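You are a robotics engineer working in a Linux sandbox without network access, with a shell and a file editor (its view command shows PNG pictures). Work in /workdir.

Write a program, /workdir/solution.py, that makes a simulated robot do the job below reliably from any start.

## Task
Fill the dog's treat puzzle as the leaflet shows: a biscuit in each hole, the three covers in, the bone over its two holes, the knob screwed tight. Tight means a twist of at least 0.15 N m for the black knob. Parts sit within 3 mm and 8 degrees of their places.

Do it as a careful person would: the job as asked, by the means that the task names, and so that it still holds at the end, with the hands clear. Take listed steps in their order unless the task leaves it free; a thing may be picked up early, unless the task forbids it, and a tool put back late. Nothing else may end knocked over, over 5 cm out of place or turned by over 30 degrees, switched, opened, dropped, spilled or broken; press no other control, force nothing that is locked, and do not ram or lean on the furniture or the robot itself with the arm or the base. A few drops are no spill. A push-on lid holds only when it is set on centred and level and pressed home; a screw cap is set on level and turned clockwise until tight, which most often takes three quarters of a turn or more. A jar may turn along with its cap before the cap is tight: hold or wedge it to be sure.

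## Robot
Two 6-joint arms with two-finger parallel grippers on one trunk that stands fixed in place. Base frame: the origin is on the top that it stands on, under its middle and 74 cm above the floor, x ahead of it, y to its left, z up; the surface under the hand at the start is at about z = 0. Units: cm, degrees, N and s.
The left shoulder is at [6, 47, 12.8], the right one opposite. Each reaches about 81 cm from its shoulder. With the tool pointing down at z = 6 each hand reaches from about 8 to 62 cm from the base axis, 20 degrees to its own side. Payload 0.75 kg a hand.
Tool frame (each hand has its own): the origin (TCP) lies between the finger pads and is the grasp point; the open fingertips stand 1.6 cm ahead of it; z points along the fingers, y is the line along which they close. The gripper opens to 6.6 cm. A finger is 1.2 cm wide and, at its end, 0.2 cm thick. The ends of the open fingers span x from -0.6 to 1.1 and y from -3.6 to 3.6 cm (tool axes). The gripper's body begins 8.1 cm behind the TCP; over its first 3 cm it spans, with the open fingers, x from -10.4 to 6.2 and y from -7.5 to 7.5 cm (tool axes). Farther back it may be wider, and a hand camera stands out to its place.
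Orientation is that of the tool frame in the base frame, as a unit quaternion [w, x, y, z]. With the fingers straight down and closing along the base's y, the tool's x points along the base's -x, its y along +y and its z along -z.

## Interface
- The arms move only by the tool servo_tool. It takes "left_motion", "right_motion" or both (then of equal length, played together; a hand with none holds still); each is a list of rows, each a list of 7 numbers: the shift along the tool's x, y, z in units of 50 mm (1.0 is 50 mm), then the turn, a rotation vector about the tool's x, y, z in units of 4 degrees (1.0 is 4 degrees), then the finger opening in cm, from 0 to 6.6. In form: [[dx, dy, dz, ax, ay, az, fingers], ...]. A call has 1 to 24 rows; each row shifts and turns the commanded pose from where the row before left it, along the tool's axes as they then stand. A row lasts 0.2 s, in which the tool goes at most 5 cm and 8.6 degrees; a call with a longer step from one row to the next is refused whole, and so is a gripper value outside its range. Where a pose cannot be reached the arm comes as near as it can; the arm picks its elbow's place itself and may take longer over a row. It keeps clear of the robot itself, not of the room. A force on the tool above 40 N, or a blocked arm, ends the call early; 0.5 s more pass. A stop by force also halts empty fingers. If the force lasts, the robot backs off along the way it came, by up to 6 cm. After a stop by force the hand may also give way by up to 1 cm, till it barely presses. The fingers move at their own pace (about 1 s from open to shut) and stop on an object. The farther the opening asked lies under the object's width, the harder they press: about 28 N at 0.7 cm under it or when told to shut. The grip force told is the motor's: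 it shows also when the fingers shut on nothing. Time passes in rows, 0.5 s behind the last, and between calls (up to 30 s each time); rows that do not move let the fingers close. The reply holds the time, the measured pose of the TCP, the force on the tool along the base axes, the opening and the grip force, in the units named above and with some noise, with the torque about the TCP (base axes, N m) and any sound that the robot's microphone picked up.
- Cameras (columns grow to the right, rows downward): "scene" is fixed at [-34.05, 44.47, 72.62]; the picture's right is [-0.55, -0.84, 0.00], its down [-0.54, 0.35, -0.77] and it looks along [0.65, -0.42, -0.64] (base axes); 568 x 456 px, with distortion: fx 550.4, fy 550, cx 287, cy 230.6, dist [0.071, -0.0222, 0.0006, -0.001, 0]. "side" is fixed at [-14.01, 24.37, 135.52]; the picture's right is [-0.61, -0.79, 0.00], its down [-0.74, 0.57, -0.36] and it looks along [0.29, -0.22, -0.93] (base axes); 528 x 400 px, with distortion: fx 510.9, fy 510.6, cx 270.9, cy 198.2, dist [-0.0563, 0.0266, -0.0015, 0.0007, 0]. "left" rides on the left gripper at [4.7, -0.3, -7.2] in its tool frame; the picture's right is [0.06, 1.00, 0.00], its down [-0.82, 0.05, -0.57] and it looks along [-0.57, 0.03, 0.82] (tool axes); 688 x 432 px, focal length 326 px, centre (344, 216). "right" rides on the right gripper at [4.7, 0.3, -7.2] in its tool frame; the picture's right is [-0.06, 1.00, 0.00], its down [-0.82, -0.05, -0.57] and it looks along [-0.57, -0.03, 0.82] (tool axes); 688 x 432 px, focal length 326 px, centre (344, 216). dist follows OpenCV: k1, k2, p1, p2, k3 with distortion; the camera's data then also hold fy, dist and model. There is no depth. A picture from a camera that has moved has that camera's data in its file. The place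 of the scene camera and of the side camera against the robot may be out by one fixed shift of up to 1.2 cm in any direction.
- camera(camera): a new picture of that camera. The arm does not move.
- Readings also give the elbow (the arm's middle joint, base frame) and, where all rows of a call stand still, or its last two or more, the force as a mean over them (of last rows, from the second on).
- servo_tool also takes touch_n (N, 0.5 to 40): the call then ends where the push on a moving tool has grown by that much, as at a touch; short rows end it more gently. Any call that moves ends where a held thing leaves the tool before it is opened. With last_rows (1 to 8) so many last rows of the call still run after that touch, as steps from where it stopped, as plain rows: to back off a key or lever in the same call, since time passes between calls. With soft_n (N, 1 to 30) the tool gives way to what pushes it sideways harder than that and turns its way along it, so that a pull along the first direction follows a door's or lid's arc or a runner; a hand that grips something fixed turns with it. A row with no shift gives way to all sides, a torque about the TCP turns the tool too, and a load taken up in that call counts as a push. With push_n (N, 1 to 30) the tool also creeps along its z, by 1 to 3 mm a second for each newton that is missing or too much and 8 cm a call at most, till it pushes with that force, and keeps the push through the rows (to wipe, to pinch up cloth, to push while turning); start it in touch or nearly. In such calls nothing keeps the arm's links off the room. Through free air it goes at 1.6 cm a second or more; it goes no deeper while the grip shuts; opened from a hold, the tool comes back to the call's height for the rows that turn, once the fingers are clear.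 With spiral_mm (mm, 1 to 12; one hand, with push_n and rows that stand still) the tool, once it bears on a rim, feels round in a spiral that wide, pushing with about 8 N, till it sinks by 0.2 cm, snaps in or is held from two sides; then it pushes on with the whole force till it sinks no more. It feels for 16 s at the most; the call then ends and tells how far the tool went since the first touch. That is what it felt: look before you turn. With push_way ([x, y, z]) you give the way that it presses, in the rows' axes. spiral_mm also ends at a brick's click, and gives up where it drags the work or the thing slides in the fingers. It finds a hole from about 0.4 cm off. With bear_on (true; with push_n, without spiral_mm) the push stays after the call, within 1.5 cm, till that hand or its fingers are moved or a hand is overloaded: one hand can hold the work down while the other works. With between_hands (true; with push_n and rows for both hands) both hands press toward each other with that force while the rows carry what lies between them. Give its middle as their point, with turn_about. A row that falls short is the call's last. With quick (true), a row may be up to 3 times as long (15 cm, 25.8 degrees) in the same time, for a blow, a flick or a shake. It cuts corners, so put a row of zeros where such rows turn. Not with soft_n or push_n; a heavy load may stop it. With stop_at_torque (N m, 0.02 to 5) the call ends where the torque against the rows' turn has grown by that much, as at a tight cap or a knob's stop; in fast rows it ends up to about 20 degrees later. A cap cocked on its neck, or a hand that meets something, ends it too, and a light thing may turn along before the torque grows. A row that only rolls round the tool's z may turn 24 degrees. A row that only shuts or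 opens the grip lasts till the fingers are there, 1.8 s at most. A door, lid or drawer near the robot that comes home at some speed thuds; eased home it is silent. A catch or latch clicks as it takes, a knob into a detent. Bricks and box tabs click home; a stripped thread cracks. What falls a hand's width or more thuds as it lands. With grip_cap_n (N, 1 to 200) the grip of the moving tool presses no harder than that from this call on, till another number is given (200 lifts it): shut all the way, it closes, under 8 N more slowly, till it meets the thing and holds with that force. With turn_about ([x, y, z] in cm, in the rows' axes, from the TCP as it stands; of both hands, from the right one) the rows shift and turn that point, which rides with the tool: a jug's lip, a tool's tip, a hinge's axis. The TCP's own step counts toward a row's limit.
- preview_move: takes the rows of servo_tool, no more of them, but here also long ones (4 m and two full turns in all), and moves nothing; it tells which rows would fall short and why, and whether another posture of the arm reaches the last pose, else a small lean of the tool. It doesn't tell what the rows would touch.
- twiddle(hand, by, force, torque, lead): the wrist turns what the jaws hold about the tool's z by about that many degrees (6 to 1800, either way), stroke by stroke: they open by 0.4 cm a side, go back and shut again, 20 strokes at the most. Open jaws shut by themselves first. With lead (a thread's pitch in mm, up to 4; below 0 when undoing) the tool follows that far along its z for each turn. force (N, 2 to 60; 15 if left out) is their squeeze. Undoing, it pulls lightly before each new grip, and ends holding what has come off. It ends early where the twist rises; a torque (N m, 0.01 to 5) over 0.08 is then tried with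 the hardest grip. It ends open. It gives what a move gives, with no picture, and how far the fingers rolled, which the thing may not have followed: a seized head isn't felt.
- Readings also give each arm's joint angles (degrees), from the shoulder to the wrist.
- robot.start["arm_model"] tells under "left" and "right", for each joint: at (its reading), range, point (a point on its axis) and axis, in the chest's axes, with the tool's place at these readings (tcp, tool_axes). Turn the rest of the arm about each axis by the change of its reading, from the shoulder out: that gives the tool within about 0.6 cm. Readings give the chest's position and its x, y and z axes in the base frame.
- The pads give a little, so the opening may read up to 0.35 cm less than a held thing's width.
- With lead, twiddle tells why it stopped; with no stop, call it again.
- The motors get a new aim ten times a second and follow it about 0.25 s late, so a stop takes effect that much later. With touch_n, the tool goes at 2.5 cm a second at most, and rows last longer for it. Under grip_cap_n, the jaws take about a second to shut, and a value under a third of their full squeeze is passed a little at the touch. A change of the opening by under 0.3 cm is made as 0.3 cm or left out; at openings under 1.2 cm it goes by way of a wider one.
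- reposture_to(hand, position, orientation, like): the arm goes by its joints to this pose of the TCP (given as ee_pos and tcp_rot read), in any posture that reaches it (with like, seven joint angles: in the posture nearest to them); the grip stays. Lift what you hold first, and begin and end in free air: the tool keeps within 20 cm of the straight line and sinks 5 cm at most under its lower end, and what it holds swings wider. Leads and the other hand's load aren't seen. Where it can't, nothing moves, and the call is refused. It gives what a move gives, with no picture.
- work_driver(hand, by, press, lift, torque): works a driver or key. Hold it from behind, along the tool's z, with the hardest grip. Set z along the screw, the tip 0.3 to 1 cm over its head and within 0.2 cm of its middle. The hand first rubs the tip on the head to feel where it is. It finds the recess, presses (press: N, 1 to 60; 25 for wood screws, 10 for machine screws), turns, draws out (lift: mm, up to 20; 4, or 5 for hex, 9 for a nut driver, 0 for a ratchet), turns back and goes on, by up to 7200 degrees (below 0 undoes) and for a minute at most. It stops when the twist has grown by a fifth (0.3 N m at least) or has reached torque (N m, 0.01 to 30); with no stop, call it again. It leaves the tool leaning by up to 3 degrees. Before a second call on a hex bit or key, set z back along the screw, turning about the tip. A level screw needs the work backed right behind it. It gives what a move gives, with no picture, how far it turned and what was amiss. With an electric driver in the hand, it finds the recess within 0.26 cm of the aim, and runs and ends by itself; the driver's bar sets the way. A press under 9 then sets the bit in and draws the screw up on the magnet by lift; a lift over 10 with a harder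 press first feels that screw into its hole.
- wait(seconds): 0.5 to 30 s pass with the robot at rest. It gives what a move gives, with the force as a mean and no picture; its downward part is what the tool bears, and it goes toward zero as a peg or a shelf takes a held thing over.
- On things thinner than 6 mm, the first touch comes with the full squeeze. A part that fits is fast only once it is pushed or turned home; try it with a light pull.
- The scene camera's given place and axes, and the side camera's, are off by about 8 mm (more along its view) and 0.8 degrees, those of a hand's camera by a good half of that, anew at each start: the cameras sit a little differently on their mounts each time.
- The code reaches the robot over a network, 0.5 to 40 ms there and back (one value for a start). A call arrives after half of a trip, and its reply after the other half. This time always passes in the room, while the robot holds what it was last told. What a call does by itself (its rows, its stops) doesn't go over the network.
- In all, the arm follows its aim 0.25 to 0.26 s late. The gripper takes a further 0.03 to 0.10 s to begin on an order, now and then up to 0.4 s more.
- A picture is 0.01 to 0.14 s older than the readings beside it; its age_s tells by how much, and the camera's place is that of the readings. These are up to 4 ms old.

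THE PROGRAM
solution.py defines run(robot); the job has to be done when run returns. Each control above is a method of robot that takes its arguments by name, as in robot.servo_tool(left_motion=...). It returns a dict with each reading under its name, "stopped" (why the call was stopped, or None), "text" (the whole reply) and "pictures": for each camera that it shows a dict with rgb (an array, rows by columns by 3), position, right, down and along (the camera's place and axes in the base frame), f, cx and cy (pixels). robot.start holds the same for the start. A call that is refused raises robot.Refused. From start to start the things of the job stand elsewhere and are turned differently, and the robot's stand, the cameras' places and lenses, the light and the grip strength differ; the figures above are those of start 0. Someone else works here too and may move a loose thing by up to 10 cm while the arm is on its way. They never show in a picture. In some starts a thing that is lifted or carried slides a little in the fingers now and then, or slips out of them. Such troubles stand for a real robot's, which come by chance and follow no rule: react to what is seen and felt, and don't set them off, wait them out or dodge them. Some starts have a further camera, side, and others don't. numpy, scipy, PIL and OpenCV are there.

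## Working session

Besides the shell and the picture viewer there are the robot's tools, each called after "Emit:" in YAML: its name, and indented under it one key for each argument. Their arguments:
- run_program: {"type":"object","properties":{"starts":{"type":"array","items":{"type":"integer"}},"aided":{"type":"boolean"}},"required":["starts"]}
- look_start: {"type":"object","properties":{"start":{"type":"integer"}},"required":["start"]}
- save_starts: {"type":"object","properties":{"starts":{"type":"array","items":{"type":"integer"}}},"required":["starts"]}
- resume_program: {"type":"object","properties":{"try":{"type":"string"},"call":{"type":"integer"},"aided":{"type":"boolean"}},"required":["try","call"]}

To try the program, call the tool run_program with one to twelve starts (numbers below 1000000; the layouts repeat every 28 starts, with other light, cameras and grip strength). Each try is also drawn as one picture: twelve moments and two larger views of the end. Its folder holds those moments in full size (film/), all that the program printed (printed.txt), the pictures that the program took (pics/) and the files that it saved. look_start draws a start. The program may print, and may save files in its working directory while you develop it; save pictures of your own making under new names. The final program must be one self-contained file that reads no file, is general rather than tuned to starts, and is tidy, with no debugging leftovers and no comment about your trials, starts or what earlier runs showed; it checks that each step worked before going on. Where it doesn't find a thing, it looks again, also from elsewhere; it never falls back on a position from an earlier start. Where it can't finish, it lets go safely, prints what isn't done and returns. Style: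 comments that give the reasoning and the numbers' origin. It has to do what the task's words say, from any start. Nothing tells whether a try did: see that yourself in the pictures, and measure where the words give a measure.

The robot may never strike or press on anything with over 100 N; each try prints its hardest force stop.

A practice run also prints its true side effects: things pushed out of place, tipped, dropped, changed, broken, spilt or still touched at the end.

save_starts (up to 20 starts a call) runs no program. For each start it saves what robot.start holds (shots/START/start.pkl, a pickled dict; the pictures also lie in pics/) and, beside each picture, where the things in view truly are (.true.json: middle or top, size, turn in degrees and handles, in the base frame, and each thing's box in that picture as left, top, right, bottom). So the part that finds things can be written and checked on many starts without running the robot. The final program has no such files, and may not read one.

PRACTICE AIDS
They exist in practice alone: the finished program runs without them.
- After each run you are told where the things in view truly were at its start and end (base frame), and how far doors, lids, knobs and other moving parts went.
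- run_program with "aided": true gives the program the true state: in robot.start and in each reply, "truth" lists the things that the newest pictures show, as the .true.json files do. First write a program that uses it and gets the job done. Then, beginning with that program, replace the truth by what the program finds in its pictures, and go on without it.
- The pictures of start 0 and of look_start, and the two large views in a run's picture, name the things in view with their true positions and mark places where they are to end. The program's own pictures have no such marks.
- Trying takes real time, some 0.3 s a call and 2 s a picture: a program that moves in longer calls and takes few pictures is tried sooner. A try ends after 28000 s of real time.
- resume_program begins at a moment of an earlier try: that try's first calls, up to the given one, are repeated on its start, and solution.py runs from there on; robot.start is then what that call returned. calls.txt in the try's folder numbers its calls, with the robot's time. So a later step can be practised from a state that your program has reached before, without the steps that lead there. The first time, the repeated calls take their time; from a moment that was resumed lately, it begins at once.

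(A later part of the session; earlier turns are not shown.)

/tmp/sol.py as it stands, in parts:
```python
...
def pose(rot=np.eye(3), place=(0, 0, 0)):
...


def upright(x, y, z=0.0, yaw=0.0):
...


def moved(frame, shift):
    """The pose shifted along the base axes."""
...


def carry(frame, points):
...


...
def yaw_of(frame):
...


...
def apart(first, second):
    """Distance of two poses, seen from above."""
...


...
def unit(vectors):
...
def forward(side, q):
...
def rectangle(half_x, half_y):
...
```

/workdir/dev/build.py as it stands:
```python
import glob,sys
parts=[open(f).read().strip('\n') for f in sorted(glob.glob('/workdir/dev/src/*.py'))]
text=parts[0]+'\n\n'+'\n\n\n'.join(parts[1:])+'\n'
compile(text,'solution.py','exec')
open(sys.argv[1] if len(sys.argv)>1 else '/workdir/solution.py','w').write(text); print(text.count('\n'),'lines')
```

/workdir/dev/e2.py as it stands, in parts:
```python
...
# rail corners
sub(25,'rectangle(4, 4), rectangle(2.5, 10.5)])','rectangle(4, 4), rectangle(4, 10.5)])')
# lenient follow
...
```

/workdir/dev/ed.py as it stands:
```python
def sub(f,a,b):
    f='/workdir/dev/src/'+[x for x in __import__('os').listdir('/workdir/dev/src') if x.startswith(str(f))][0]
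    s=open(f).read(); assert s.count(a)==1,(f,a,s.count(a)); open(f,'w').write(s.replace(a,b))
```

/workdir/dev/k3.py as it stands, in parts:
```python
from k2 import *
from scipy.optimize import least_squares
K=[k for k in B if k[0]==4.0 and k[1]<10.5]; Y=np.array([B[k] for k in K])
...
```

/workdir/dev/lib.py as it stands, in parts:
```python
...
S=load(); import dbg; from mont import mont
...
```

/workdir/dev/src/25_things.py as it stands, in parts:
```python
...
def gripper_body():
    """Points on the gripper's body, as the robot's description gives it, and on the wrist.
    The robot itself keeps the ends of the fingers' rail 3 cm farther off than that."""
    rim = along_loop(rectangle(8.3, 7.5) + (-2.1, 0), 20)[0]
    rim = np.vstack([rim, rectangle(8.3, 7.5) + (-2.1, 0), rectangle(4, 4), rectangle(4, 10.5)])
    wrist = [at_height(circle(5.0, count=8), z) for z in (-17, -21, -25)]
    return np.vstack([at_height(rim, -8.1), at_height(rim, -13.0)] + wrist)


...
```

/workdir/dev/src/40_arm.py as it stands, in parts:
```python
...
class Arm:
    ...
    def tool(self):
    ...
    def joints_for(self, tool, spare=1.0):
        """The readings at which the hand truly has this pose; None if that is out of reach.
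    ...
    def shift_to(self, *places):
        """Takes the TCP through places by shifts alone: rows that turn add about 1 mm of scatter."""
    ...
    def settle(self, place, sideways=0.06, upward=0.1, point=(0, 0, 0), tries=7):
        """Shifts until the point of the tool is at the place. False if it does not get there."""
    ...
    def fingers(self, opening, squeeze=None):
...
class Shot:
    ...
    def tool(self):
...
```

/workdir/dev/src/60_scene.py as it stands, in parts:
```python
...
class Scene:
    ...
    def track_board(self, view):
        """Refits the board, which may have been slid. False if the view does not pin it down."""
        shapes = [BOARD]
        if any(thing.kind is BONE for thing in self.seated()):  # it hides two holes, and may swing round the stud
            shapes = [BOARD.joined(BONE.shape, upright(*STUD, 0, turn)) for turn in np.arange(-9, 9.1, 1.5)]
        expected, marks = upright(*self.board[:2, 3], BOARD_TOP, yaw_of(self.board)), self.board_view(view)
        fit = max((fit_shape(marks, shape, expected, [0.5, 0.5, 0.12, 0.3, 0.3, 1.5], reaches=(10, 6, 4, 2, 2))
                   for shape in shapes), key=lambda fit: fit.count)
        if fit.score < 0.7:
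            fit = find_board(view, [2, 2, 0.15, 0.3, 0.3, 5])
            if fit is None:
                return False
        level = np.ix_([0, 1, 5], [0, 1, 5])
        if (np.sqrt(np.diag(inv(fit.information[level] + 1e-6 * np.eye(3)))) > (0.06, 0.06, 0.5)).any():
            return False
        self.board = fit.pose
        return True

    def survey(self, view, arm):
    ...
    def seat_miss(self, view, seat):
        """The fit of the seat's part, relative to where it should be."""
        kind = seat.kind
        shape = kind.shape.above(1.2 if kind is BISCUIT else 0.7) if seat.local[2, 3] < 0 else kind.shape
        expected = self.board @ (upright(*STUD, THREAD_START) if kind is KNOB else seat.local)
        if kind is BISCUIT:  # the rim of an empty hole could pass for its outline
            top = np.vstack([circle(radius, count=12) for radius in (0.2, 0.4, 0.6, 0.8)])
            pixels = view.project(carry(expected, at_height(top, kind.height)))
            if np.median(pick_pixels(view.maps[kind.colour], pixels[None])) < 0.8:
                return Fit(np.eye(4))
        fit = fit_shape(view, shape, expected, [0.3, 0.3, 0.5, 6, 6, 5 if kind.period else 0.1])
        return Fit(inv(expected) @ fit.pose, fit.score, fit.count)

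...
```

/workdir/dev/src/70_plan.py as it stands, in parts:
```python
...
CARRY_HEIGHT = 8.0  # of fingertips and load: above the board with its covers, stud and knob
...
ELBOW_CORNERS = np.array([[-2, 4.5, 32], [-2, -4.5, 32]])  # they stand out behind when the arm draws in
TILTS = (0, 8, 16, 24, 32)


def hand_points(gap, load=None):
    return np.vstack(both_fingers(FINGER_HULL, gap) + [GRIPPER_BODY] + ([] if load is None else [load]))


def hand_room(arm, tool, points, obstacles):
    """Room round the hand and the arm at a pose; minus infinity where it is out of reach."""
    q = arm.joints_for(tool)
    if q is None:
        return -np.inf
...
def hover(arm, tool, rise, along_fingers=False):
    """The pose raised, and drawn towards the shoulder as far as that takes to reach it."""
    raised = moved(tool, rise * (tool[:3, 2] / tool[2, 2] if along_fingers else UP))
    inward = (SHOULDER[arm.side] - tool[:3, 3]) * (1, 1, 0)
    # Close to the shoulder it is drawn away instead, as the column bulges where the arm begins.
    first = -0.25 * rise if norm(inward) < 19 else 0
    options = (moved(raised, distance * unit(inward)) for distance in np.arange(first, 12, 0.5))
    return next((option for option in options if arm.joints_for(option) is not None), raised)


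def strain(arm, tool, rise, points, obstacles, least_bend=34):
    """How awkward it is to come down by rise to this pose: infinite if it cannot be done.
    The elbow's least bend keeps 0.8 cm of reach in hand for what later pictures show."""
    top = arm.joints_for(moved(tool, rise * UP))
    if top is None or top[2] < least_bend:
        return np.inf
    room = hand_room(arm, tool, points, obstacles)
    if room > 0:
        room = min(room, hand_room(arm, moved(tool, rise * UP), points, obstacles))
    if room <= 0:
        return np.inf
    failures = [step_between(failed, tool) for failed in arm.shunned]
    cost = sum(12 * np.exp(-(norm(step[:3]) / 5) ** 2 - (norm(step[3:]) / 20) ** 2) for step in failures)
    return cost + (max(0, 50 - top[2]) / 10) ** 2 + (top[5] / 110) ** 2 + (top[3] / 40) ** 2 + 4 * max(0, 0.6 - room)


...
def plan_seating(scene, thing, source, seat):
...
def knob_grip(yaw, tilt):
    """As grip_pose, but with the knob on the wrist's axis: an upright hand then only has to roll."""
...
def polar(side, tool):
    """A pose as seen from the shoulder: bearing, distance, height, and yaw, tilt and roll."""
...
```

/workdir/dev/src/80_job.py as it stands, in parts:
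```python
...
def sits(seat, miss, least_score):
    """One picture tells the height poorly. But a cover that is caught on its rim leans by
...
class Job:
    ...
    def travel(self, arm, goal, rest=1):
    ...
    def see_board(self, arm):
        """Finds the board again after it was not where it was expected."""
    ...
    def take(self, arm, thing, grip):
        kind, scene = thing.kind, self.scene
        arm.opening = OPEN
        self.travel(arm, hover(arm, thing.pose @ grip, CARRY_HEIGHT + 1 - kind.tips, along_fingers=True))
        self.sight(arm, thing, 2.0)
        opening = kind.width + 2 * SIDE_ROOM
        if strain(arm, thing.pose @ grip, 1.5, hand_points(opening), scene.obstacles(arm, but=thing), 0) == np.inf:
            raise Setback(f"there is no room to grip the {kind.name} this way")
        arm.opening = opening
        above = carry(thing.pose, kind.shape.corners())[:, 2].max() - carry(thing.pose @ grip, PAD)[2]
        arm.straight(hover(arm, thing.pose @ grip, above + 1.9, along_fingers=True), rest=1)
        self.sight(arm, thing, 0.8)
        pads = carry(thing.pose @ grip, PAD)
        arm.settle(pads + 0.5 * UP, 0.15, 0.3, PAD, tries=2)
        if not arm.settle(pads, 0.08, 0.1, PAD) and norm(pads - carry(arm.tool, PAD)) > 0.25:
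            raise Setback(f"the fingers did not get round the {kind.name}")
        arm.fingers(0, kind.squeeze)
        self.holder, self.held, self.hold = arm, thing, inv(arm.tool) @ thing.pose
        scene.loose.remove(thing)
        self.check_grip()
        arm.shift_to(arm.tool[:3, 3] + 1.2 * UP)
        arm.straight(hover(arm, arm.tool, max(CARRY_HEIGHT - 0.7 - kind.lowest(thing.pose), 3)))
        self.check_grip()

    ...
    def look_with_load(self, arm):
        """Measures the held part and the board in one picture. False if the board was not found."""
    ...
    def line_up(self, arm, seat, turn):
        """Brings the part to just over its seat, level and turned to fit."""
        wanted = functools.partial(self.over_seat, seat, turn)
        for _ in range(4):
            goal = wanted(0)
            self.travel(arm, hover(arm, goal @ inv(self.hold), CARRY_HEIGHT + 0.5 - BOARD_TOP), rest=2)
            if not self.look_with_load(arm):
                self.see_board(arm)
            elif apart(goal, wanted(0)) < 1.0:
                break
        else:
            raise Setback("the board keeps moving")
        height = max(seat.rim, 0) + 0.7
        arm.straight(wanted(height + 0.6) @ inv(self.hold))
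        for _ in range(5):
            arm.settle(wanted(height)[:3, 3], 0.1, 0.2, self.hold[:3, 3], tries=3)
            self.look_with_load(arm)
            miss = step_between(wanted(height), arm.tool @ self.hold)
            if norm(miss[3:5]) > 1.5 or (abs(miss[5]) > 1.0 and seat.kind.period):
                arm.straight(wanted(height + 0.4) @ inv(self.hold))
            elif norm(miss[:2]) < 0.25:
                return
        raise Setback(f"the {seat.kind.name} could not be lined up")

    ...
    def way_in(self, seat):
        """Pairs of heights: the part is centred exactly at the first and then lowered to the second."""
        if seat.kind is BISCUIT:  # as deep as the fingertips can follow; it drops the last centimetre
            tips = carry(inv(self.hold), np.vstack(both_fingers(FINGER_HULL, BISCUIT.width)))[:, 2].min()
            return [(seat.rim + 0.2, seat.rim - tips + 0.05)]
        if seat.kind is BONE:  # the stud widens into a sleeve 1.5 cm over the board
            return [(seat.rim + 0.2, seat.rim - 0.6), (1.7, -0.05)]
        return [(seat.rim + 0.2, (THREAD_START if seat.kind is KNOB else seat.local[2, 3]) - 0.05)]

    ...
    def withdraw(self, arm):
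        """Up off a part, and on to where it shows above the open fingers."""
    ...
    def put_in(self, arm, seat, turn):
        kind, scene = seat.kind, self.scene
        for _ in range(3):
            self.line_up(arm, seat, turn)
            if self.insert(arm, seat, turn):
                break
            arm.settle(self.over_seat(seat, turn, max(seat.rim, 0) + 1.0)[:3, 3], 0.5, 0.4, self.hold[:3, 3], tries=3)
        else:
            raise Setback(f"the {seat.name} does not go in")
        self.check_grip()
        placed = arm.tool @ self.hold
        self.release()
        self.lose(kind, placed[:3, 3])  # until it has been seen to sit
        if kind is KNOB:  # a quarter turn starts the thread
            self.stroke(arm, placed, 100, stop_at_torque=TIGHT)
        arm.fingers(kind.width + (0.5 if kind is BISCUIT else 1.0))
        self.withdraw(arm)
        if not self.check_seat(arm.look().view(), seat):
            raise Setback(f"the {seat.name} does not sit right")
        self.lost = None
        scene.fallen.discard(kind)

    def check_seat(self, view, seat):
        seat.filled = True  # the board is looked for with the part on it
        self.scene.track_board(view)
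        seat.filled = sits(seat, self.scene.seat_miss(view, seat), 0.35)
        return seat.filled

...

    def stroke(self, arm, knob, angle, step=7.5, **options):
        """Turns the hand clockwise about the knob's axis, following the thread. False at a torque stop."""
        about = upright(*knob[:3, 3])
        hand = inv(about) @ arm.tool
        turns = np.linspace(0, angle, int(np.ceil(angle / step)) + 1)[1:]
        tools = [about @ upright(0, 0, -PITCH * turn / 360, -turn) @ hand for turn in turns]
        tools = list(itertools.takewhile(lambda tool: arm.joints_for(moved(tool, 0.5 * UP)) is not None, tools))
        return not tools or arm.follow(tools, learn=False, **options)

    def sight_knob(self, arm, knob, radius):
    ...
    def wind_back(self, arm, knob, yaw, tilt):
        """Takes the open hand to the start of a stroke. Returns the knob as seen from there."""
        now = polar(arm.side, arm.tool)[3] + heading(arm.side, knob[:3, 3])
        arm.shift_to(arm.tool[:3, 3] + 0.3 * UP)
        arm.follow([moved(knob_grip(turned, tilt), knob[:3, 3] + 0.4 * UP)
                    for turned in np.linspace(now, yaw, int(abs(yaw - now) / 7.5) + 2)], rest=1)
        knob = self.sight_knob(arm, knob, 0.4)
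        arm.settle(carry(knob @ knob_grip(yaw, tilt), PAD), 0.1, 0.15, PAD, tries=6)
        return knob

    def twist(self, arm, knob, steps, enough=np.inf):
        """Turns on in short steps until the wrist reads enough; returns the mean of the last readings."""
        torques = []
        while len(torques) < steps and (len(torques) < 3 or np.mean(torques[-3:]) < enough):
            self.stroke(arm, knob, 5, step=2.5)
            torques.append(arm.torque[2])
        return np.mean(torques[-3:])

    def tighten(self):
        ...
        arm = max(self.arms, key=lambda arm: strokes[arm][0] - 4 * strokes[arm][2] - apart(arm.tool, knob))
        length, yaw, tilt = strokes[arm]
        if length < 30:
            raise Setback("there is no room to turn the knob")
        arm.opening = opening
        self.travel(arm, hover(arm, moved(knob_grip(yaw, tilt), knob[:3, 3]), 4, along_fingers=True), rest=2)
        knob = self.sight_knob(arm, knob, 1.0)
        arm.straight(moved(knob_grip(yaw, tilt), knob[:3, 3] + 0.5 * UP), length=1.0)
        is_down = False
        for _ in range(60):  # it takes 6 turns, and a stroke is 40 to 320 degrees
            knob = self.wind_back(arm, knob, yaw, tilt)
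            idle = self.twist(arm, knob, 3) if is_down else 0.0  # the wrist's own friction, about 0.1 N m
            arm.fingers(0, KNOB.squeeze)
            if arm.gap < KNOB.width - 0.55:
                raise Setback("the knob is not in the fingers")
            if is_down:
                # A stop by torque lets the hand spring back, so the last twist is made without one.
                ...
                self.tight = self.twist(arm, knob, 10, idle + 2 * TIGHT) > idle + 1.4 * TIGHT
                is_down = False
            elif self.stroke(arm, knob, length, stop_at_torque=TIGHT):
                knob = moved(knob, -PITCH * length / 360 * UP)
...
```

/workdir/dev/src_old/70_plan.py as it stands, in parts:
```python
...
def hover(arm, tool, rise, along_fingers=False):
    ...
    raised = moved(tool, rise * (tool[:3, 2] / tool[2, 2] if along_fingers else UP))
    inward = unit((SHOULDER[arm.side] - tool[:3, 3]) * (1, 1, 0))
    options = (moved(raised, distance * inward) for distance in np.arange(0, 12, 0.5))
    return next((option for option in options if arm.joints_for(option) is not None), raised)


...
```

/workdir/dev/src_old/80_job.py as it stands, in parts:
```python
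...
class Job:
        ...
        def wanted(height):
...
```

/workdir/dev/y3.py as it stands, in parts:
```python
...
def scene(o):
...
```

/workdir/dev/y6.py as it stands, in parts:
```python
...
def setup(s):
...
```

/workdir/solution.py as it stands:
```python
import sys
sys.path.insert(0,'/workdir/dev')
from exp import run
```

```bash
cd /workdir/dev; cat > e3.py <<'EOF'
from ed import sub
sub(25,'rectangle(4, 4), rectangle(4, 10.5)])','rectangle(4, 4), rectangle(2.5, 10.5)])')
sub('00','from scipy.optimize import least_squares','from scipy.interpolate import RegularGridInterpolator\nfrom scipy.optimize import least_squares')
sub(70,'''    inward = (SHOULDER[arm.side] - tool[:3, 3]) * (1, 1, 0)
    # Close to the shoulder it is drawn away instead, as the column bulges where the arm begins.
    first = -0.25 * rise if norm(inward) < 19 else 0
    options = (moved(raised, distance * unit(inward)) for distance in np.arange(first, 12, 0.5))
''','''    inward = unit((SHOULDER[arm.side] - tool[:3, 3]) * (1, 1, 0))
    options = (moved(raised, distance * inward) for distance in np.arange(0, 12, 0.5))
''')
sub(70,'''TILTS = (0, 8, 16, 24, 32)
''','''TILTS = (0, 8, 16, 24, 32)

# The robot keeps a hand at table height this far from the axis of its shoulder, as preview_move
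# tells it: rows by the hand's tilt, columns by its turn away from facing outwards.
KEEP_OFF = RegularGridInterpolator(((-32, -16, 0, 16, 32), (0, 30, 60, 90, 120, 155)),
                                   [[12.3, 13.6, 15.1, 17.8, 20.4, 24.8],
                                    [12.6, 14.4, 16.1, 16.0, 17.1, 21.8],
                                    [13.9, 15.9, 16.8, 16.0, 16.7, 15.5],
                                    [19.1, 17.8, 17.5, 16.0, 16.0, 13.9],
                                    [21.0, 19.9, 20.6, 17.8, 15.1, 13.0]])
''')
sub(70,'''def strain(arm,''','''def way_up(arm, tool):
    """The shift for a rise of 1 cm: along the fingers where they point in under the shoulder's bulge."""
    back, away = tool[:3, 2] / tool[2, 2], (tool[:3, 3] - SHOULDER[arm.side]) * (1, 1, 0)
    return back if norm(away) < 16 and back @ away > 0 else UP


def room_at_shoulder(arm, tool):
    """By how much a low hand is farther out than it has to be. The robot goes by its readings."""
    if norm(tool[:2, 3] - SHOULDER[arm.side][:2]) > 27:
        return np.inf
    _, distance, _, turn, pitch, _ = polar(arm.side, forward(arm.side, arm.joints_for(tool)))
    return distance - KEEP_OFF((np.clip(-pitch, -32, 32), min(abs(turn), 155)))


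def strain(arm,''')
sub(70,'''        room = min(room, hand_room(arm, moved(tool, rise * UP), points, obstacles))
''','''        room = min(room, hand_room(arm, moved(tool, rise * UP), points, obstacles))
        room = min(room, 0.4 * (room_at_shoulder(arm, tool) + 0.4))  # that table is good to 0.4 cm
''')
sub(80,'''        pads = carry(thing.pose @ grip, PAD)
        arm.settle(pads + 0.5 * UP, 0.15, 0.3, PAD, tries=2)
''','''        pads, up = carry(thing.pose @ grip, PAD), way_up(arm, thing.pose @ grip)
        arm.settle(pads + 0.5 * up, 0.15, 0.3, PAD, tries=2)
''')
sub(80,'''        arm.shift_to(arm.tool[:3, 3] + 1.2 * UP)
''','''        arm.shift_to(arm.tool[:3, 3] + 1.4 * up)
''')
# seat check
sub(60,'''pixels[None])) < 0.8:''','''pixels[None])) < 0.45:''')
sub(80,'''seat.filled = sits(seat, self.scene.seat_miss(view, seat), 0.35)''','''seat.filled = sits(seat, self.scene.seat_miss(view, seat), 0.5 if seat.kind is BISCUIT else 0.35)''')
# board
sub(60,'''        level = np.ix_([0, 1, 5], [0, 1, 5])
        if (np.sqrt(np.diag(inv(fit.information[level] + 1e-6 * np.eye(3)))) > (0.06, 0.06, 0.5)).any():
            return False
        self.board = fit.pose
        return True
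''','''        if fit.count > 25:
            self.board = fit.pose
        variance = inv(fit.information[np.ix_([0, 1, 5], [0, 1, 5])] + 1e-6 * np.eye(3))
        return bool((np.sqrt(np.diag(variance)) < (0.06, 0.06, 0.5)).all())
''')
sub(80,'''        for _ in range(4):
            goal = wanted(0)
            self.travel(arm, hover(arm, goal @ inv(self.hold), CARRY_HEIGHT + 0.5 - BOARD_TOP), rest=2)
            if not self.look_with_load(arm):
                self.see_board(arm)
            elif apart(goal, wanted(0)) < 1.0:
                break
''','''        for _ in range(4):
            goal = wanted(0)
            above = hover(arm, goal @ inv(self.hold), CARRY_HEIGHT + 0.5 - BOARD_TOP)
            self.travel(arm, above, rest=2)
            if not self.look_with_load(arm):  # the board has been moved, or the part hides too much of it
                self.see_board(arm)
                self.travel(arm, above)
            if apart(goal, wanted(0)) < 1.0:
                break
''')
# biscuit depth, blocked opening
sub(80,'''        if seat.kind is BISCUIT:  # as deep as the fingertips can follow; it drops the last centimetre
''','''        if seat.kind is BISCUIT:  # the fingertips stay out of the hole, so it drops the rest of the way
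''')
sub(80,'seat.rim - tips + 0.05)]','seat.rim - tips + 0.25)]')
sub(80,'''        arm.fingers(kind.width + (0.5 if kind is BISCUIT else 1.0))
        self.withdraw(arm)
''','''        opening = kind.width + (0.5 if kind is BISCUIT else 1.0)
        arm.fingers(opening)
        if kind is BISCUIT and arm.gap < opening - 0.2:  # spread inside the hole, they would lift the board
            arm.fingers(kind.width)
            arm.shift_to(arm.tool[:3, 3] + 0.4 * UP)
            arm.fingers(opening)
        self.withdraw(arm)
''')
# knob
sub(80,'''    def stroke(self, arm, knob, angle, step=7.5, **options):
        """Turns the hand clockwise about the knob's axis, following the thread. False at a torque stop."""
        about = upright(*knob[:3, 3])
        hand = inv(about) @ arm.tool
        turns = np.linspace(0, angle, int(np.ceil(angle / step)) + 1)[1:]
''','''    def stroke(self, arm, knob, start, angle, step=7.5, **options):
        """Turns the hand on clockwise, along the thread through the pose start. False at a torque stop."""
        about = upright(*knob[:3, 3])
        hand = inv(about) @ start
        turns = np.linspace(0, angle, int(np.ceil(angle / step)) + 1)[1:] - yaw_of(arm.tool @ inv(start))
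''')
sub(80,'self.stroke(arm, placed, 100, stop','self.stroke(arm, placed, arm.tool, 100, stop')
sub(80,'self.stroke(arm, knob, length, stop','self.stroke(arm, knob, arm.tool, length, stop')
sub(80,'''        torques = []
        while''','''        start, torques = arm.tool, []
        while''')
sub(80,'self.stroke(arm, knob, 5, step=2.5)','self.stroke(arm, knob, start, 5, step=2.5)')
sub(80,'''        knob = self.sight_knob(arm, knob, 0.4)
        arm.settle(carry(knob @ knob_grip(yaw, tilt), PAD), 0.1, 0.15, PAD, tries=6)
        return knob
''','''        return self.sight_knob(arm, knob, 0.4)
''')
sub(80,'''            arm.fingers(0, KNOB.squeeze)
''','''            arm.settle(carry(knob, waist), 0.1, 0.15, carry(inv(knob_grip(yaw, tilt)), waist), tries=6)
            arm.fingers(0, KNOB.squeeze)
''')
sub(80,'''        is_down = False
        for _ in range(60)''','''        is_down, waist = False, (KNOB.tips + 0.4) * UP
        for _ in range(60)''')
EOF
python e3.py; grep -n "def polar" -B2 src/70_plan.py | head;  (OMP_NUM_THREADS=1 python y6.py 0 14 > /tmp/a.txt &  OMP_NUM_THREADS=1 python y6.py 14 28 > /tmp/b.txt; wait); cat /tmp/a.txt /tmp/b.txt | grep "^4 \|^14 \|^12 \|^22 \|INF\|^11 "
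```

```text
214-
215-
216:def polar(side, tool):
4 r4 r7 l10>r3 l4 l10>r3 r7 r0 r0 l11>r2 r0 | [(112, 32), (320, 0)] 4s max 1
11 l2 l3 r3 l3 r7 r0 r0 r0 l5 r0 | [(120, 24), (320, 0)] 3s max 1
12 l2 l2 l2 l2 l3 l1 r2 r0 l2 r5 | [(320, 0), (112, 32)] 3s max 1
14 l2 l2 l2 l3 l3 l0 r3 r0 l2 r7 | [(320, 0), (96, 32)] 3s max 1
22 l2 l2 l2 l3 l3 r2 r1 r4 l3 r0 | [(320, 0), (320, 0)] 3s max 1Traceback (most recent call last):
  File "/workdir/dev/e3.py", line 3, in <module>
    sub('00','from scipy.optimize import least_squares','from scipy.interpolate import RegularGridInterpolator\nfrom scipy.optimize import least_squares')
    ~~~^^^^^^^^^^^^^^^^^^^^^^^^^^^^^^^^^^^^^^^^^^^^^^^^^^^^^^^^^^^^^^^^^^^^^^^^^^^^^^^^^^^^^^^^^^^^^^^^^^^^^^^^^^^^^^^^^^^^^^^^^^^^^^^^^^^^^^^^^^^^^^^^^^^
  File "/workdir/dev/ed.py", line 3, in sub
    s=open(f).read(); assert s.count(a)==1,(f,a,s.count(a)); open(f,'w').write(s.replace(a,b))
                             ^^^^^^^^^^^^^
AssertionError: ('/workdir/dev/src/00_header.py', 'from scipy.optimize import least_squares', 0)
```

```bash
cd /workdir/dev; sed -i "2d" e3.py; sed -i "s/^sub('00',/sub(10,/" e3.py; python e3.py; (OMP_NUM_THREADS=1 python y6.py 0 14 > /tmp/a.txt &  OMP_NUM_THREADS=1 python y6.py 14 28 > /tmp/b.txt; wait); cat /tmp/a.txt /tmp/b.txt | grep "^4 \|^14 \|^12 \|^22 \|INF\|^11 "
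cat > k7.py <<'EOF'
# layout 14 with read offsets
from y6 import *
rng=np.random.default_rng(1)
for k in range(10):
    job=setup(14); sc=job.scene; a=job.arms[0]; a.offsets=rng.normal(0,S.OFFSET_SPREAD*.8)
    for t in [t for t in sc.loose if t.kind is S.BISCUIT and np.linalg.norm(t.pose[:2,3]-(6,47))<13]:
        mv=S.plan_seating(sc,t,t.pose,sc.seats[3])
        if mv.cost==np.inf: print('INF',end=' | '); continue
        T=t.pose@mv.grip; p=S.polar('left',T); print('%.1f'%mv.cost,p[3:5].round(),'room %.1f'%S.room_at_shoulder(a,T),end=' | ')
    print(a.offsets)
EOF
OMP_NUM_THREADS=1 python k7.py
```

```text
4 r4 r7 l10>r3 l4 l9>r2 r7 r1 r0 l11>r2 r0 | [(112, 32), (320, 0)] 6s max 1
11 l2 l3 r3 l3 r7 r0 r0 r0 l5 r0 | [(120, 24), (320, 0)] 4s max 1
12 l2 l2 l2 l2 l4 l1 r2 r0 l2 r5 | [(320, 0), (112, 32)] 4s max 1
14 l2 l2 l2 l4 l7 l0 r3 r0 l2 r7 | [(320, 0), (96, 32)] 3s max 1
22 l2 l2 l2 l3 l3 r2 r1 r4 l3 r0 | [(320, 0), (320, 0)] 3s max 1
4.5 [6. 8.] room 0.1 | [ 0.33  0.33  0.13 -3.13  1.45  0.89]
5.2 [-4.  8.] room -0.4 | [-0.52  0.23  0.15  0.71  0.05  1.09]
6.6 [-4. 16.] room 0.2 | [-0.71 -0.07 -0.19  1.44  0.06 -0.58]
4.6 [-4.  8.] room -0.0 | [-0.75 -0.1   0.   -0.66  2.07  2.01]
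6.7 [ 5. 16.] room 0.1 | [-2.6  -0.76 -0.07 -1.01  0.34  0.43]
6.5 [-14.  16.] room 0.3 | [ 2.03 -0.44 -0.15  4.9   1.03  1.33]
11.0 [ 5. 24.] room -0.1 | [-0.49 -0.66  0.07  0.26 -1.96 -1.37]
6.8 [-4. 16.] room 0.1 | [-0.07 -0.38 -0.04  0.23  0.06 -1.01]
4.6 [6. 8.] room -0.0 | [ 0.57  0.36  0.13 -1.96  1.17 -1.  ]
7.4 [-4. 16.] room -0.3 | [ 0.84 -0.43  0.37 -0.05 -2.   -0.63]
```

```bash
cd /workdir/dev; cat > e4.py <<'EOF'
from ed import sub
sub(70,'''        room = min(room, 0.4 * (room_at_shoulder(arm, tool) + 0.4))  # that table is good to 0.4 cm
''','')
sub(70,'''    return cost + (max''','''    cost += 15 * max(0, 0.4 - room_at_shoulder(arm, tool))
    return cost + (max''')
sub(70,'''as preview_move
# tells it: rows by the hand's tilt, columns by its turn away from facing outwards.''','''as preview_move
# tells it to about 0.4 cm: rows by the hand's tilt, columns by its turn away from facing outwards.''')
EOF
python e4.py; OMP_NUM_THREADS=1 python k7.py; python build.py; cp ../solution.py sol_v1.py
```

```text
5.2 [ 5. 16.] room 0.9 | [ 0.33  0.33  0.13 -3.13  1.45  0.89]
5.2 [-4. 16.] room 0.5 | [-0.52  0.23  0.15  0.71  0.05  1.09]
8.1 [-4. 16.] room 0.2 | [-0.71 -0.07 -0.19  1.44  0.06 -0.58]
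5.2 [-4. 16.] room 0.8 | [-0.75 -0.1   0.   -0.66  2.07  2.01]
9.1 [ 5. 24.] room 0.5 | [-2.6  -0.76 -0.07 -1.01  0.34  0.43]
6.6 [-14.  16.] room 0.3 | [ 2.03 -0.44 -0.15  4.9   1.03  1.33]
16.5 [ 5. 24.] room -0.1 | [-0.49 -0.66  0.07  0.26 -1.96 -1.37]
9.1 [-4. 24.] room 0.5 | [-0.07 -0.38 -0.04  0.23  0.06 -1.01]
5.2 [ 5. 16.] room 0.8 | [ 0.57  0.36  0.13 -1.96  1.17 -1.  ]
13.3 [ 5. 24.] room 0.1 | [ 0.84 -0.43  0.37 -0.05 -2.   -0.63]
2177 lines
```

Emit:
run_program:
  starts: [42,60,48,51,44,56,57,58,59,63,64,66]

```text
start 42: the program ran to its end; ended at 791 s after 481 calls; force stops 0; side effects: none; picture: runs/026_start42/film.png
truly, at the start (base frame, cm): treat puzzle board middle [25.3, 12.3, 3.2], turned -92.0 degrees; round dog biscuit middle [18.2, 44.9, 0.8], turned -94.0 degrees; round dog biscuit middle [16.9, 39.7, 0.8], turned 126.0 degrees; round dog biscuit middle [6.0, 19.8, 0.8], turned -153.0 degrees; round dog biscuit middle [12.6, 32.4, 0.8], turned -23.0 degrees; round dog biscuit middle [21.5, 33.0, 0.8], turned -85.0 degrees; round cover middle [10.5, 13.1, 1.7], turned 176.0 degrees; square cover middle [24.4, -24.4, 1.7], turned 12.0 degrees; triangle cover middle [29.2, -13.7, 1.7], turned -51.0 degrees; wooden bone middle [24.8, 44.4, 0.8], turned -90.0 degrees; black knob middle [5.8, -25.3, 1.1], turned -6.0 degrees; leaflet middle [56.1, 13.4, 13.3], turned -88.0 degrees
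truly, at the end (base frame, cm): treat puzzle board middle [25.3, 12.3, 3.2], turned -92.0 degrees; round dog biscuit middle [30.2, 7.4, 1.8], turned -143.0 degrees; round dog biscuit middle [30.7, 16.8, 1.8], turned 118.0 degrees; round dog biscuit middle [20.2, 3.6, 1.8], turned -133.0 degrees; round dog biscuit middle [21.2, 12.5, 1.8], turned -38.0 degrees; round dog biscuit middle [21.5, 21.5, 1.8], turned -87.0 degrees; round cover middle [21.5, 21.7, 4.4], turned -166.0 degrees; square cover middle [21.2, 12.5, 4.4], turned -2.0 degrees; triangle cover middle [20.0, 3.7, 4.4], turned 28.0 degrees; wooden bone middle [30.3, 12.2, 4.3], turned -92.0 degrees; black knob middle [30.3, 12.2, 6.1], turned -147.0 degrees; leaflet middle [56.1, 13.4, 13.3], turned -88.0 degrees
biscuit under the round cover: the biscuit is not where it was
second biscuit under the bone: the biscuit is not where it was
second biscuit under the bone: the biscuit is not where it was
second biscuit under the bone: the biscuit is not where it was
knob: the right arm has no clear way
Done: all parts sit in their places and the knob is tight.

start 60: the program ran to its end; ended at 965 s after 596 calls; force stops 0; side effects: none; picture: runs/026_start60/film.png
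truly, at the start (base frame, cm): treat puzzle board middle [30.8, -15.1, 3.2], turned -13.0 degrees; round dog biscuit middle [17.1, 39.0, 0.8], turned -95.0 degrees; round dog biscuit middle [19.7, 13.7, 0.8], turned -31.0 degrees; round dog biscuit middle [29.4, 27.7, 0.8], turned -104.0 degrees; round dog biscuit middle [39.2, 34.3, 0.8], turned 58.0 degrees; round dog biscuit middle [8.5, 18.3, 0.8], turned 133.0 degrees; round cover middle [15.9, -33.4, 1.7], turned -91.0 degrees; square cover middle [20.1, -44.9, 1.7], turned -120.0 degrees; triangle cover middle [24.9, -33.2, 1.7], turned 71.0 degrees; wooden bone middle [33.3, 13.6, 0.8], turned -42.0 degrees; black knob middle [35.2, -31.7, 1.1], turned -66.0 degrees; leaflet middle [60.7, -13.9, 13.3], turned -96.0 degrees
truly, at the end (base frame, cm): treat puzzle board middle [30.8, -15.1, 3.2], turned -14.0 degrees; round dog biscuit middle [36.7, -11.4, 1.8], turned 179.0 degrees; round dog biscuit middle [20.9, -17.0, 1.8], turned -46.0 degrees; round dog biscuit middle [38.7, -22.0, 1.8], turned -79.0 degrees; round dog biscuit middle [27.4, -9.1, 1.8], turned 15.0 degrees; round dog biscuit middle [29.6, -19.1, 1.8], turned 87.0 degrees; round cover middle [21.0, -17.1, 4.4], turned -86.0 degrees; square cover middle [29.9, -19.2, 4.4], turned -103.0 degrees; triangle cover middle [38.2, -22.1, 4.4], turned 107.0 degrees; wooden bone middle [32.0, -10.2, 4.3], turned -14.0 degrees; black knob middle [32.0, -10.3, 6.1], turned -60.0 degrees; leaflet middle [60.7, -13.9, 13.3], turned -96.0 degrees
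second biscuit under the bone: there is no room to grip the biscuit this way
second biscuit under the bone: the biscuit is not in the fingers
Done: all parts sit in their places and the knob is tight.

start 48: the program ran to its end; ended at 625 s after 412 calls; force stops 0; side effects: none; picture: runs/026_start48/film.png
truly, at the start (base frame, cm): treat puzzle board middle [32.2, 3.7, 3.2], turned -93.0 degrees; round dog biscuit middle [12.2, 3.6, 0.8], turned -42.0 degrees; round dog biscuit middle [38.4, 25.9, 0.8], turned -39.0 degrees; round dog biscuit middle [47.8, 23.2, 0.8], turned -75.0 degrees; round dog biscuit middle [13.0, 25.2, 0.8], turned 57.0 degrees; round dog biscuit middle [32.0, 25.1, 0.8], turned -114.0 degrees; round cover middle [45.0, -19.5, 1.7], turned -54.0 degrees; square cover middle [30.9, -34.7, 1.7], turned 76.0 degrees; triangle cover middle [21.7, -26.7, 1.7], turned -26.0 degrees; wooden bone middle [34.0, 44.8, 0.8], turned -44.0 degrees; black knob middle [15.5, -6.9, 1.1], turned 54.0 degrees; leaflet middle [64.2, 10.4, 13.3], turned -88.0 degrees
truly, at the end (base frame, cm): treat puzzle board middle [32.2, 3.8, 3.2], turned -93.0 degrees; round dog biscuit middle [26.9, -5.1, 1.8], turned 9.0 degrees; round dog biscuit middle [27.9, 4.1, 1.8], turned -74.0 degrees; round dog biscuit middle [37.5, 8.2, 1.8], turned 70.0 degrees; round dog biscuit middle [28.4, 13.2, 1.8], turned -132.0 degrees; round cover middle [28.5, 13.1, 4.4], turned -27.0 degrees; square cover middle [28.0, 4.1, 4.4], turned 86.0 degrees; triangle cover middle [26.7, -4.7, 4.4], turned 27.0 degrees; wooden bone middle [37.1, 3.6, 4.3], turned -93.0 degrees; black knob middle [37.1, 3.5, 6.1], turned 62.0 degrees; leaflet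 middle [64.2, 10.4, 13.3], turned -88.0 degrees
Done: all parts sit in their places and the knob is tight.

start 51: the program ran to its end; ended at 632 s after 412 calls; force stops 0; side effects: none; picture: runs/026_start51/film.png
truly, at the start (base frame, cm): treat puzzle board middle [28.6, 2.9, 3.2], turned -96.0 degrees; round dog biscuit middle [23.7, 22.4, 0.8], turned -157.0 degrees; round dog biscuit middle [29.8, 32.1, 0.8], turned -96.0 degrees; round dog biscuit middle [27.9, 43.0, 0.8], turned 6.0 degrees; round dog biscuit middle [36.5, 21.6, 0.8], turned 11.0 degrees; round dog biscuit middle [18.0, 27.0, 0.8], turned 23.0 degrees; round cover middle [44.4, -13.1, 1.7], turned 5.0 degrees; square cover middle [24.4, -23.7, 1.7], turned -36.0 degrees; triangle cover middle [34.1, -32.3, 1.7], turned 172.0 degrees; wooden bone middle [43.3, 37.6, 0.8], turned -10.0 degrees; black knob middle [9.5, 3.0, 1.1], turned -20.0 degrees; leaflet middle [62.6, 5.9, 13.3], turned -82.0 degrees
truly, at the end (base frame, cm): treat puzzle board middle [28.6, 2.9, 3.2], turned -96.0 degrees; round dog biscuit middle [23.0, -5.6, 1.8], turned -165.0 degrees; round dog biscuit middle [34.1, 7.0, 1.8], turned -122.0 degrees; round dog biscuit middle [25.4, 12.5, 1.8], turned -44.0 degrees; round dog biscuit middle [24.4, 3.3, 1.8], turned -14.0 degrees; round dog biscuit middle [33.0, -2.4, 1.8], turned 30.0 degrees; round cover middle [25.5, 12.5, 4.4], turned 38.0 degrees; square cover middle [24.4, 3.4, 4.4], turned -6.0 degrees; triangle cover middle [23.4, -5.7, 4.4], turned -96.0 degrees; wooden bone middle [33.6, 2.4, 4.3], turned -96.0 degrees; black knob middle [33.6, 2.4, 6.1], turned -108.0 degrees
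first biscuit under the bone: the biscuit is not where it was
Done: all parts sit in their places and the knob is tight.

start 44: the program ran to its end; ended at 778 s after 470 calls; force stops 0; side effects: none; picture: runs/026_start44/film.png
truly, at the start (base frame, cm): treat puzzle board middle [24.3, -4.3, 3.2], turned -91.0 degrees; round dog biscuit middle [25.3, 22.3, 0.8], turned 64.0 degrees; round dog biscuit middle [45.8, 27.3, 0.8], turned -91.0 degrees; round dog biscuit middle [10.8, -1.0, 0.8], turned 132.0 degrees; round dog biscuit middle [32.8, 19.9, 0.8], turned 26.0 degrees; round dog biscuit middle [17.9, 31.4, 0.8], turned -166.0 degrees; round cover middle [30.6, -36.9, 1.7], turned -6.0 degrees; square cover middle [3.8, -32.0, 1.7], turned 174.0 degrees; triangle cover middle [2.4, -11.4, 1.7], turned 104.0 degrees; wooden bone middle [5.3, 28.0, 0.8], turned 90.0 degrees; black knob middle [39.5, 2.0, 1.1], turned -172.0 degrees; leaflet middle [56.8, -0.3, 13.3], turned -86.0 degrees
truly, at the end (base frame, cm): treat puzzle board middle [24.3, -4.2, 3.2], turned -90.0 degrees; round dog biscuit middle [19.4, -13.4, 1.8], turned 34.0 degrees; round dog biscuit middle [29.3, 0.6, 1.8], turned 109.0 degrees; round dog biscuit middle [20.1, -4.3, 1.8], turned 93.0 degrees; round dog biscuit middle [20.2, 5.0, 1.8], turned -3.0 degrees; round dog biscuit middle [29.2, -9.0, 1.8], turned 173.0 degrees; round cover middle [20.1, 5.0, 4.4], turned 44.0 degrees; square cover middle [20.1, -4.2, 4.4], turned -180.0 degrees; triangle cover middle [20.0, -13.5, 4.4], turned -91.0 degrees; wooden bone middle [29.3, -4.2, 4.3], turned 89.0 degrees; black knob middle [29.3, -4.2, 6.1], turned 148.0 degrees
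Done: all parts sit in their places and the knob is tight.

start 56: the program ran to its end; ended at 605 s after 398 calls; force stops 0; side effects: none; picture: runs/026_start56/film.png
truly, at the start (base frame, cm): treat puzzle board middle [32.6, 2.9, 3.2], turned -102.0 degrees; round dog biscuit middle [52.0, 29.4, 0.8], turned -111.0 degrees; round dog biscuit middle [13.4, 14.2, 0.8], turned -65.0 degrees; round dog biscuit middle [18.0, 32.0, 0.8], turned 168.0 degrees; round dog biscuit middle [44.4, 29.8, 0.8], turned 33.0 degrees; round dog biscuit middle [10.6, 27.5, 0.8], turned -10.0 degrees; round cover middle [43.6, -20.2, 1.7], turned 164.0 degrees; square cover middle [17.7, -19.0, 1.7], turned -106.0 degrees; triangle cover middle [27.4, -31.3, 1.7], turned 42.0 degrees; wooden bone middle [31.7, 25.9, 0.8], turned 176.0 degrees; black knob middle [12.5, 2.5, 1.1], turned 104.0 degrees; leaflet middle [61.4, -9.8, 13.3], turned -81.0 degrees
truly, at the end (base frame, cm): treat puzzle board middle [32.5, 3.0, 3.2], turned -102.0 degrees; round dog biscuit middle [30.2, 12.9, 1.8], turned -144.0 degrees; round dog biscuit middle [36.4, -2.6, 1.8], turned -46.0 degrees; round dog biscuit middle [26.0, -5.0, 1.8], turned 143.0 degrees; round dog biscuit middle [38.2, 6.6, 1.8], turned 3.0 degrees; round dog biscuit middle [28.4, 3.9, 1.8], turned 8.0 degrees; round cover middle [30.2, 12.8, 4.4], turned -168.0 degrees; square cover middle [28.4, 3.8, 4.4], turned -102.0 degrees; triangle cover middle [25.6, -5.3, 4.4], turned 139.0 degrees; wooden bone middle [37.4, 2.0, 4.3], turned 77.0 degrees; black knob middle [37.4, 2.0, 6.1], turned 53.0 degrees; leaflet middle [61.4, -9.8, 13.3], turned -81.0 degrees
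bone: the bone is not where it was
Done: all parts sit in their places and the knob is tight.

start 57: the program ran to its end; ended at 647 s after 415 calls; force stops 0; side effects: none; picture: runs/026_start57/film.png
truly, at the start (base frame, cm): treat puzzle board middle [20.2, 2.6, 3.2], turned -96.0 degrees; round dog biscuit middle [29.5, 30.2, 0.8], turned 17.0 degrees; round dog biscuit middle [28.6, 39.9, 0.8], turned 0.0 degrees; round dog biscuit middle [18.4, 42.2, 0.8], turned 154.0 degrees; round dog biscuit middle [16.8, 28.7, 0.8], turned 98.0 degrees; round dog biscuit middle [32.6, 45.5, 0.8], turned -79.0 degrees; round cover middle [42.8, -15.6, 1.7], turned -157.0 degrees; square cover middle [27.7, -22.0, 1.7], turned 19.0 degrees; triangle cover middle [21.7, -34.0, 1.7], turned -177.0 degrees; wooden bone middle [57.6, 33.1, 0.8], turned 169.0 degrees; black knob middle [37.0, 9.3, 1.1], turned 130.0 degrees; leaflet middle [61.3, -0.2, 13.3], turned -96.0 degrees
truly, at the end (base frame, cm): treat puzzle board middle [20.1, 2.9, 3.2], turned -95.0 degrees; round dog biscuit middle [25.6, 7.1, 1.8], turned -18.0 degrees; round dog biscuit middle [24.8, -2.2, 1.8], turned 45.0 degrees; round dog biscuit middle [16.8, 12.5, 1.8], turned 83.0 degrees; round dog biscuit middle [14.5, -5.9, 1.8], turned -154.0 degrees; round cover middle [16.8, 12.3, 4.4], turned -112.0 degrees; square cover middle [16.0, 3.2, 4.4], turned 85.0 degrees; triangle cover middle [15.0, -6.0, 4.4], turned -95.0 degrees; wooden bone middle [25.1, 2.5, 4.3], turned 84.0 degrees; black knob middle [25.1, 2.4, 6.1], turned 95.0 degrees
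Done: all parts sit in their places and the knob is tight.

start 58: the program ran to its end; ended at 612 s after 401 calls; force stops 0; side effects: none; picture: runs/026_start58/film.png
truly, at the start (base frame, cm): treat puzzle board middle [30.1, -4.7, 3.2], turned -92.0 degrees; round dog biscuit middle [28.8, 23.9, 0.8], turned -12.0 degrees; round dog biscuit middle [48.7, 8.1, 0.8], turned 5.0 degrees; round dog biscuit middle [38.1, 30.3, 0.8], turned -153.0 degrees; round dog biscuit middle [40.9, 24.5, 0.8], turned 82.0 degrees; round dog biscuit middle [30.2, 30.9, 0.8], turned 111.0 degrees; round cover middle [44.6, -28.8, 1.7], turned 179.0 degrees; square cover middle [29.4, -39.4, 1.7], turned 56.0 degrees; triangle cover middle [6.2, -18.1, 1.7], turned -61.0 degrees; wooden bone middle [16.0, 24.9, 0.8], turned -47.0 degrees; black knob middle [22.6, -27.0, 1.1], turned -138.0 degrees; leaflet middle [64.0, -5.6, 13.3], turned -86.0 degrees
truly, at the end (base frame, cm): treat puzzle board middle [30.0, -4.8, 3.2], turned -92.0 degrees; round dog biscuit middle [25.9, -4.6, 1.8], turned -39.0 degrees; round dog biscuit middle [34.7, -9.8, 1.8], turned -51.0 degrees; round dog biscuit middle [35.2, -0.2, 1.8], turned 173.0 degrees; round dog biscuit middle [26.3, 4.5, 1.8], turned 49.0 degrees; round dog biscuit middle [24.8, -13.7, 1.8], turned 73.0 degrees; round cover middle [26.2, 4.6, 4.4], turned -144.0 degrees; square cover middle [25.9, -4.6, 4.4], turned 88.0 degrees; triangle cover middle [25.4, -13.9, 4.4], turned -92.0 degrees; wooden bone middle [35.0, -5.0, 4.3], turned -93.0 degrees; black knob middle [35.0, -5.0, 6.1], turned -151.0 degrees
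Done: all parts sit in their places and the knob is tight.

start 59: the program ran to its end; ended at 745 s after 514 calls; force stops 0; side effects: none; picture: runs/026_start59/film.png
truly, at the start (base frame, cm): treat puzzle board middle [34.6, -4.2, 3.2], turned -74.0 degrees; round dog biscuit middle [12.5, 33.5, 0.8], turned -122.0 degrees; round dog biscuit middle [36.0, 15.6, 0.8], turned 160.0 degrees; round dog biscuit middle [11.8, 15.4, 0.8], turned 9.0 degrees; round dog biscuit middle [25.4, 18.8, 0.8], turned -56.0 degrees; round dog biscuit middle [24.6, 32.7, 0.8], turned -16.0 degrees; round cover middle [28.9, -30.6, 1.7], turned -170.0 degrees; square cover middle [34.0, -44.8, 1.7], turned 164.0 degrees; triangle cover middle [15.3, -16.3, 1.7], turned 56.0 degrees; wooden bone middle [37.5, 22.8, 0.8], turned 179.0 degrees; black knob middle [42.1, -31.2, 1.1], turned -71.0 degrees; leaflet middle [63.6, -14.1, 13.3], turned -92.0 degrees
truly, at the end (base frame, cm): treat puzzle board middle [39.4, -11.8, 3.2], turned -75.0 degrees; round dog biscuit middle [32.9, -4.0, 1.8], turned 148.0 degrees; round dog biscuit middle [35.3, -12.8, 1.8], turned -17.0 degrees; round dog biscuit middle [37.3, -21.8, 1.8], turned 24.0 degrees; round dog biscuit middle [42.8, -5.7, 1.8], turned -21.0 degrees; round cover middle [32.9, -4.0, 4.4], turned -143.0 degrees; square cover middle [35.4, -12.9, 4.4], turned -164.0 degrees; triangle cover middle [36.9, -21.6, 4.4], turned 45.0 degrees; wooden bone middle [44.3, -10.4, 4.3], turned 105.0 degrees; black knob middle [44.3, -10.4, 6.1], turned -67.0 degrees; leaflet middle [63.6, -14.1, 13.3], turned -92.0 degrees
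Done: all parts sit in their places and the knob is tight.

start 63: the program ran to its end; ended at 825 s after 504 calls; force stops 0; side effects: none; picture: runs/026_start63/film.png
truly, at the start (base frame, cm): treat puzzle board middle [32.1, -4.3, 3.2], turned -89.0 degrees; round dog biscuit middle [18.2, -3.8, 0.8], turned -45.0 degrees; round dog biscuit middle [8.4, 13.9, 0.8], turned -103.0 degrees; round dog biscuit middle [46.0, 30.5, 0.8], turned -166.0 degrees; round dog biscuit middle [15.6, 3.0, 0.8], turned 36.0 degrees; round dog biscuit middle [26.7, 20.9, 0.8], turned -23.0 degrees; round cover middle [41.0, -39.2, 1.7], turned -159.0 degrees; square cover middle [33.7, -26.5, 1.7], turned 147.0 degrees; triangle cover middle [17.7, -28.7, 1.7], turned 120.0 degrees; wooden bone middle [46.4, 21.4, 0.8], turned -23.0 degrees; black knob middle [20.7, -46.2, 1.1], turned -110.0 degrees
truly, at the end (base frame, cm): treat puzzle board middle [32.1, -4.3, 3.2], turned -89.0 degrees; round dog biscuit middle [27.8, 4.7, 1.8], turned -34.0 degrees; round dog biscuit middle [27.5, -13.6, 1.8], turned -122.0 degrees; round dog biscuit middle [36.9, 0.5, 1.8], turned 162.0 degrees; round dog biscuit middle [27.9, -4.3, 1.8], turned 27.0 degrees; round dog biscuit middle [37.2, -8.9, 1.8], turned -30.0 degrees; round cover middle [27.8, 4.8, 4.4], turned -108.0 degrees; square cover middle [28.0, -4.3, 4.4], turned -179.0 degrees; triangle cover middle [27.2, -13.9, 4.4], turned 151.0 degrees; wooden bone middle [37.1, -4.2, 4.3], turned -89.0 degrees; black knob middle [37.1, -4.2, 6.1], turned -76.0 degrees; leaflet middle [60.0, -7.4, 13.3], turned -89.0 degrees
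Done: all parts sit in their places and the knob is tight.

start 64: the program ran to its end; ended at 851 s after 539 calls; force stops 0; side effects: none; picture: runs/026_start64/film.png
truly, at the start (base frame, cm): treat puzzle board middle [19.9, -1.1, 3.2], turned -76.0 degrees; round dog biscuit middle [46.5, 3.4, 0.8], turned 101.0 degrees; round dog biscuit middle [43.7, 8.8, 0.8], turned 77.0 degrees; round dog biscuit middle [47.2, -1.7, 0.8], turned 124.0 degrees; round dog biscuit middle [24.5, 29.8, 0.8], turned 91.0 degrees; round dog biscuit middle [8.4, 20.3, 0.8], turned 166.0 degrees; round cover middle [34.8, -24.6, 1.7], turned 166.0 degrees; square cover middle [32.0, -46.0, 1.7], turned -146.0 degrees; triangle cover middle [39.3, -11.1, 1.7], turned 28.0 degrees; wooden bone middle [35.5, 29.6, 0.8], turned -29.0 degrees; black knob middle [46.4, -28.9, 1.1], turned 32.0 degrees; leaflet middle [63.0, -1.2, 13.3], turned -96.0 degrees
truly, at the end (base frame, cm): treat puzzle board middle [19.8, -1.4, 3.2], turned -76.0 degrees; round dog biscuit middle [17.2, -11.3, 1.8], turned 54.0 degrees; round dog biscuit middle [13.5, 6.4, 1.8], turned 47.0 degrees; round dog biscuit middle [25.6, -5.0, 1.8], turned 138.0 degrees; round dog biscuit middle [23.6, 4.5, 1.8], turned 63.0 degrees; round dog biscuit middle [15.8, -2.4, 1.8], turned -126.0 degrees; round cover middle [13.6, 6.6, 4.4], turned -151.0 degrees; square cover middle [15.7, -2.4, 4.4], turned -76.0 degrees; triangle cover middle [16.9, -11.2, 4.4], turned 44.0 degrees; wooden bone middle [24.7, -0.3, 4.3], turned -76.0 degrees; black knob middle [24.7, -0.2, 6.1], turned 58.0 degrees
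biscuit under the square cover: the biscuit is not where it was
biscuit under the square cover: the fingers did not get round the biscuit
Done: all parts sit in their places and the knob is tight.

start 66: the program ran to its end; ended at 707 s after 432 calls; force stops 0; side effects: none; picture: runs/026_start66/film.png
truly, at the start (base frame, cm): treat puzzle board middle [24.6, -1.4, 3.2], turned 31.0 degrees; round dog biscuit middle [9.5, 30.1, 0.8], turned -3.0 degrees; round dog biscuit middle [20.0, 35.8, 0.8], turned -121.0 degrees; round dog biscuit middle [40.6, 35.0, 0.8], turned -18.0 degrees; round dog biscuit middle [28.4, 20.3, 0.8], turned 27.0 degrees; round dog biscuit middle [15.0, 29.0, 0.8], turned -24.0 degrees; round cover middle [44.9, -26.4, 1.7], turned -165.0 degrees; square cover middle [11.8, -24.7, 1.7], turned -17.0 degrees; triangle cover middle [32.2, -28.1, 1.7], turned 77.0 degrees; wooden bone middle [51.0, 26.3, 0.8], turned -68.0 degrees; black knob middle [38.4, -35.4, 1.1], turned 23.0 degrees; leaflet middle [61.4, -14.3, 13.3], turned -89.0 degrees
truly, at the end (base frame, cm): treat puzzle board middle [24.5, -1.5, 3.2], turned 31.0 degrees; round dog biscuit middle [17.8, 0.2, 1.8], turned 9.0 degrees; round dog biscuit middle [34.8, -1.0, 1.8], turned -150.0 degrees; round dog biscuit middle [26.0, 5.2, 1.8], turned 19.0 degrees; round dog biscuit middle [18.8, -9.8, 1.8], turned -44.0 degrees; round cover middle [18.7, -9.9, 4.4], turned -98.0 degrees; square cover middle [26.6, -5.2, 4.4], turned -59.0 degrees; triangle cover middle [34.6, -1.4, 4.4], turned 150.0 degrees; wooden bone middle [21.9, 2.8, 4.3], turned -149.0 degrees; black knob middle [21.9, 2.8, 6.1], turned -31.0 degrees; leaflet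 middle [61.4, -14.3, 13.3], turned -89.0 degrees
Done: all parts sit in their places and the knob is tight.
```

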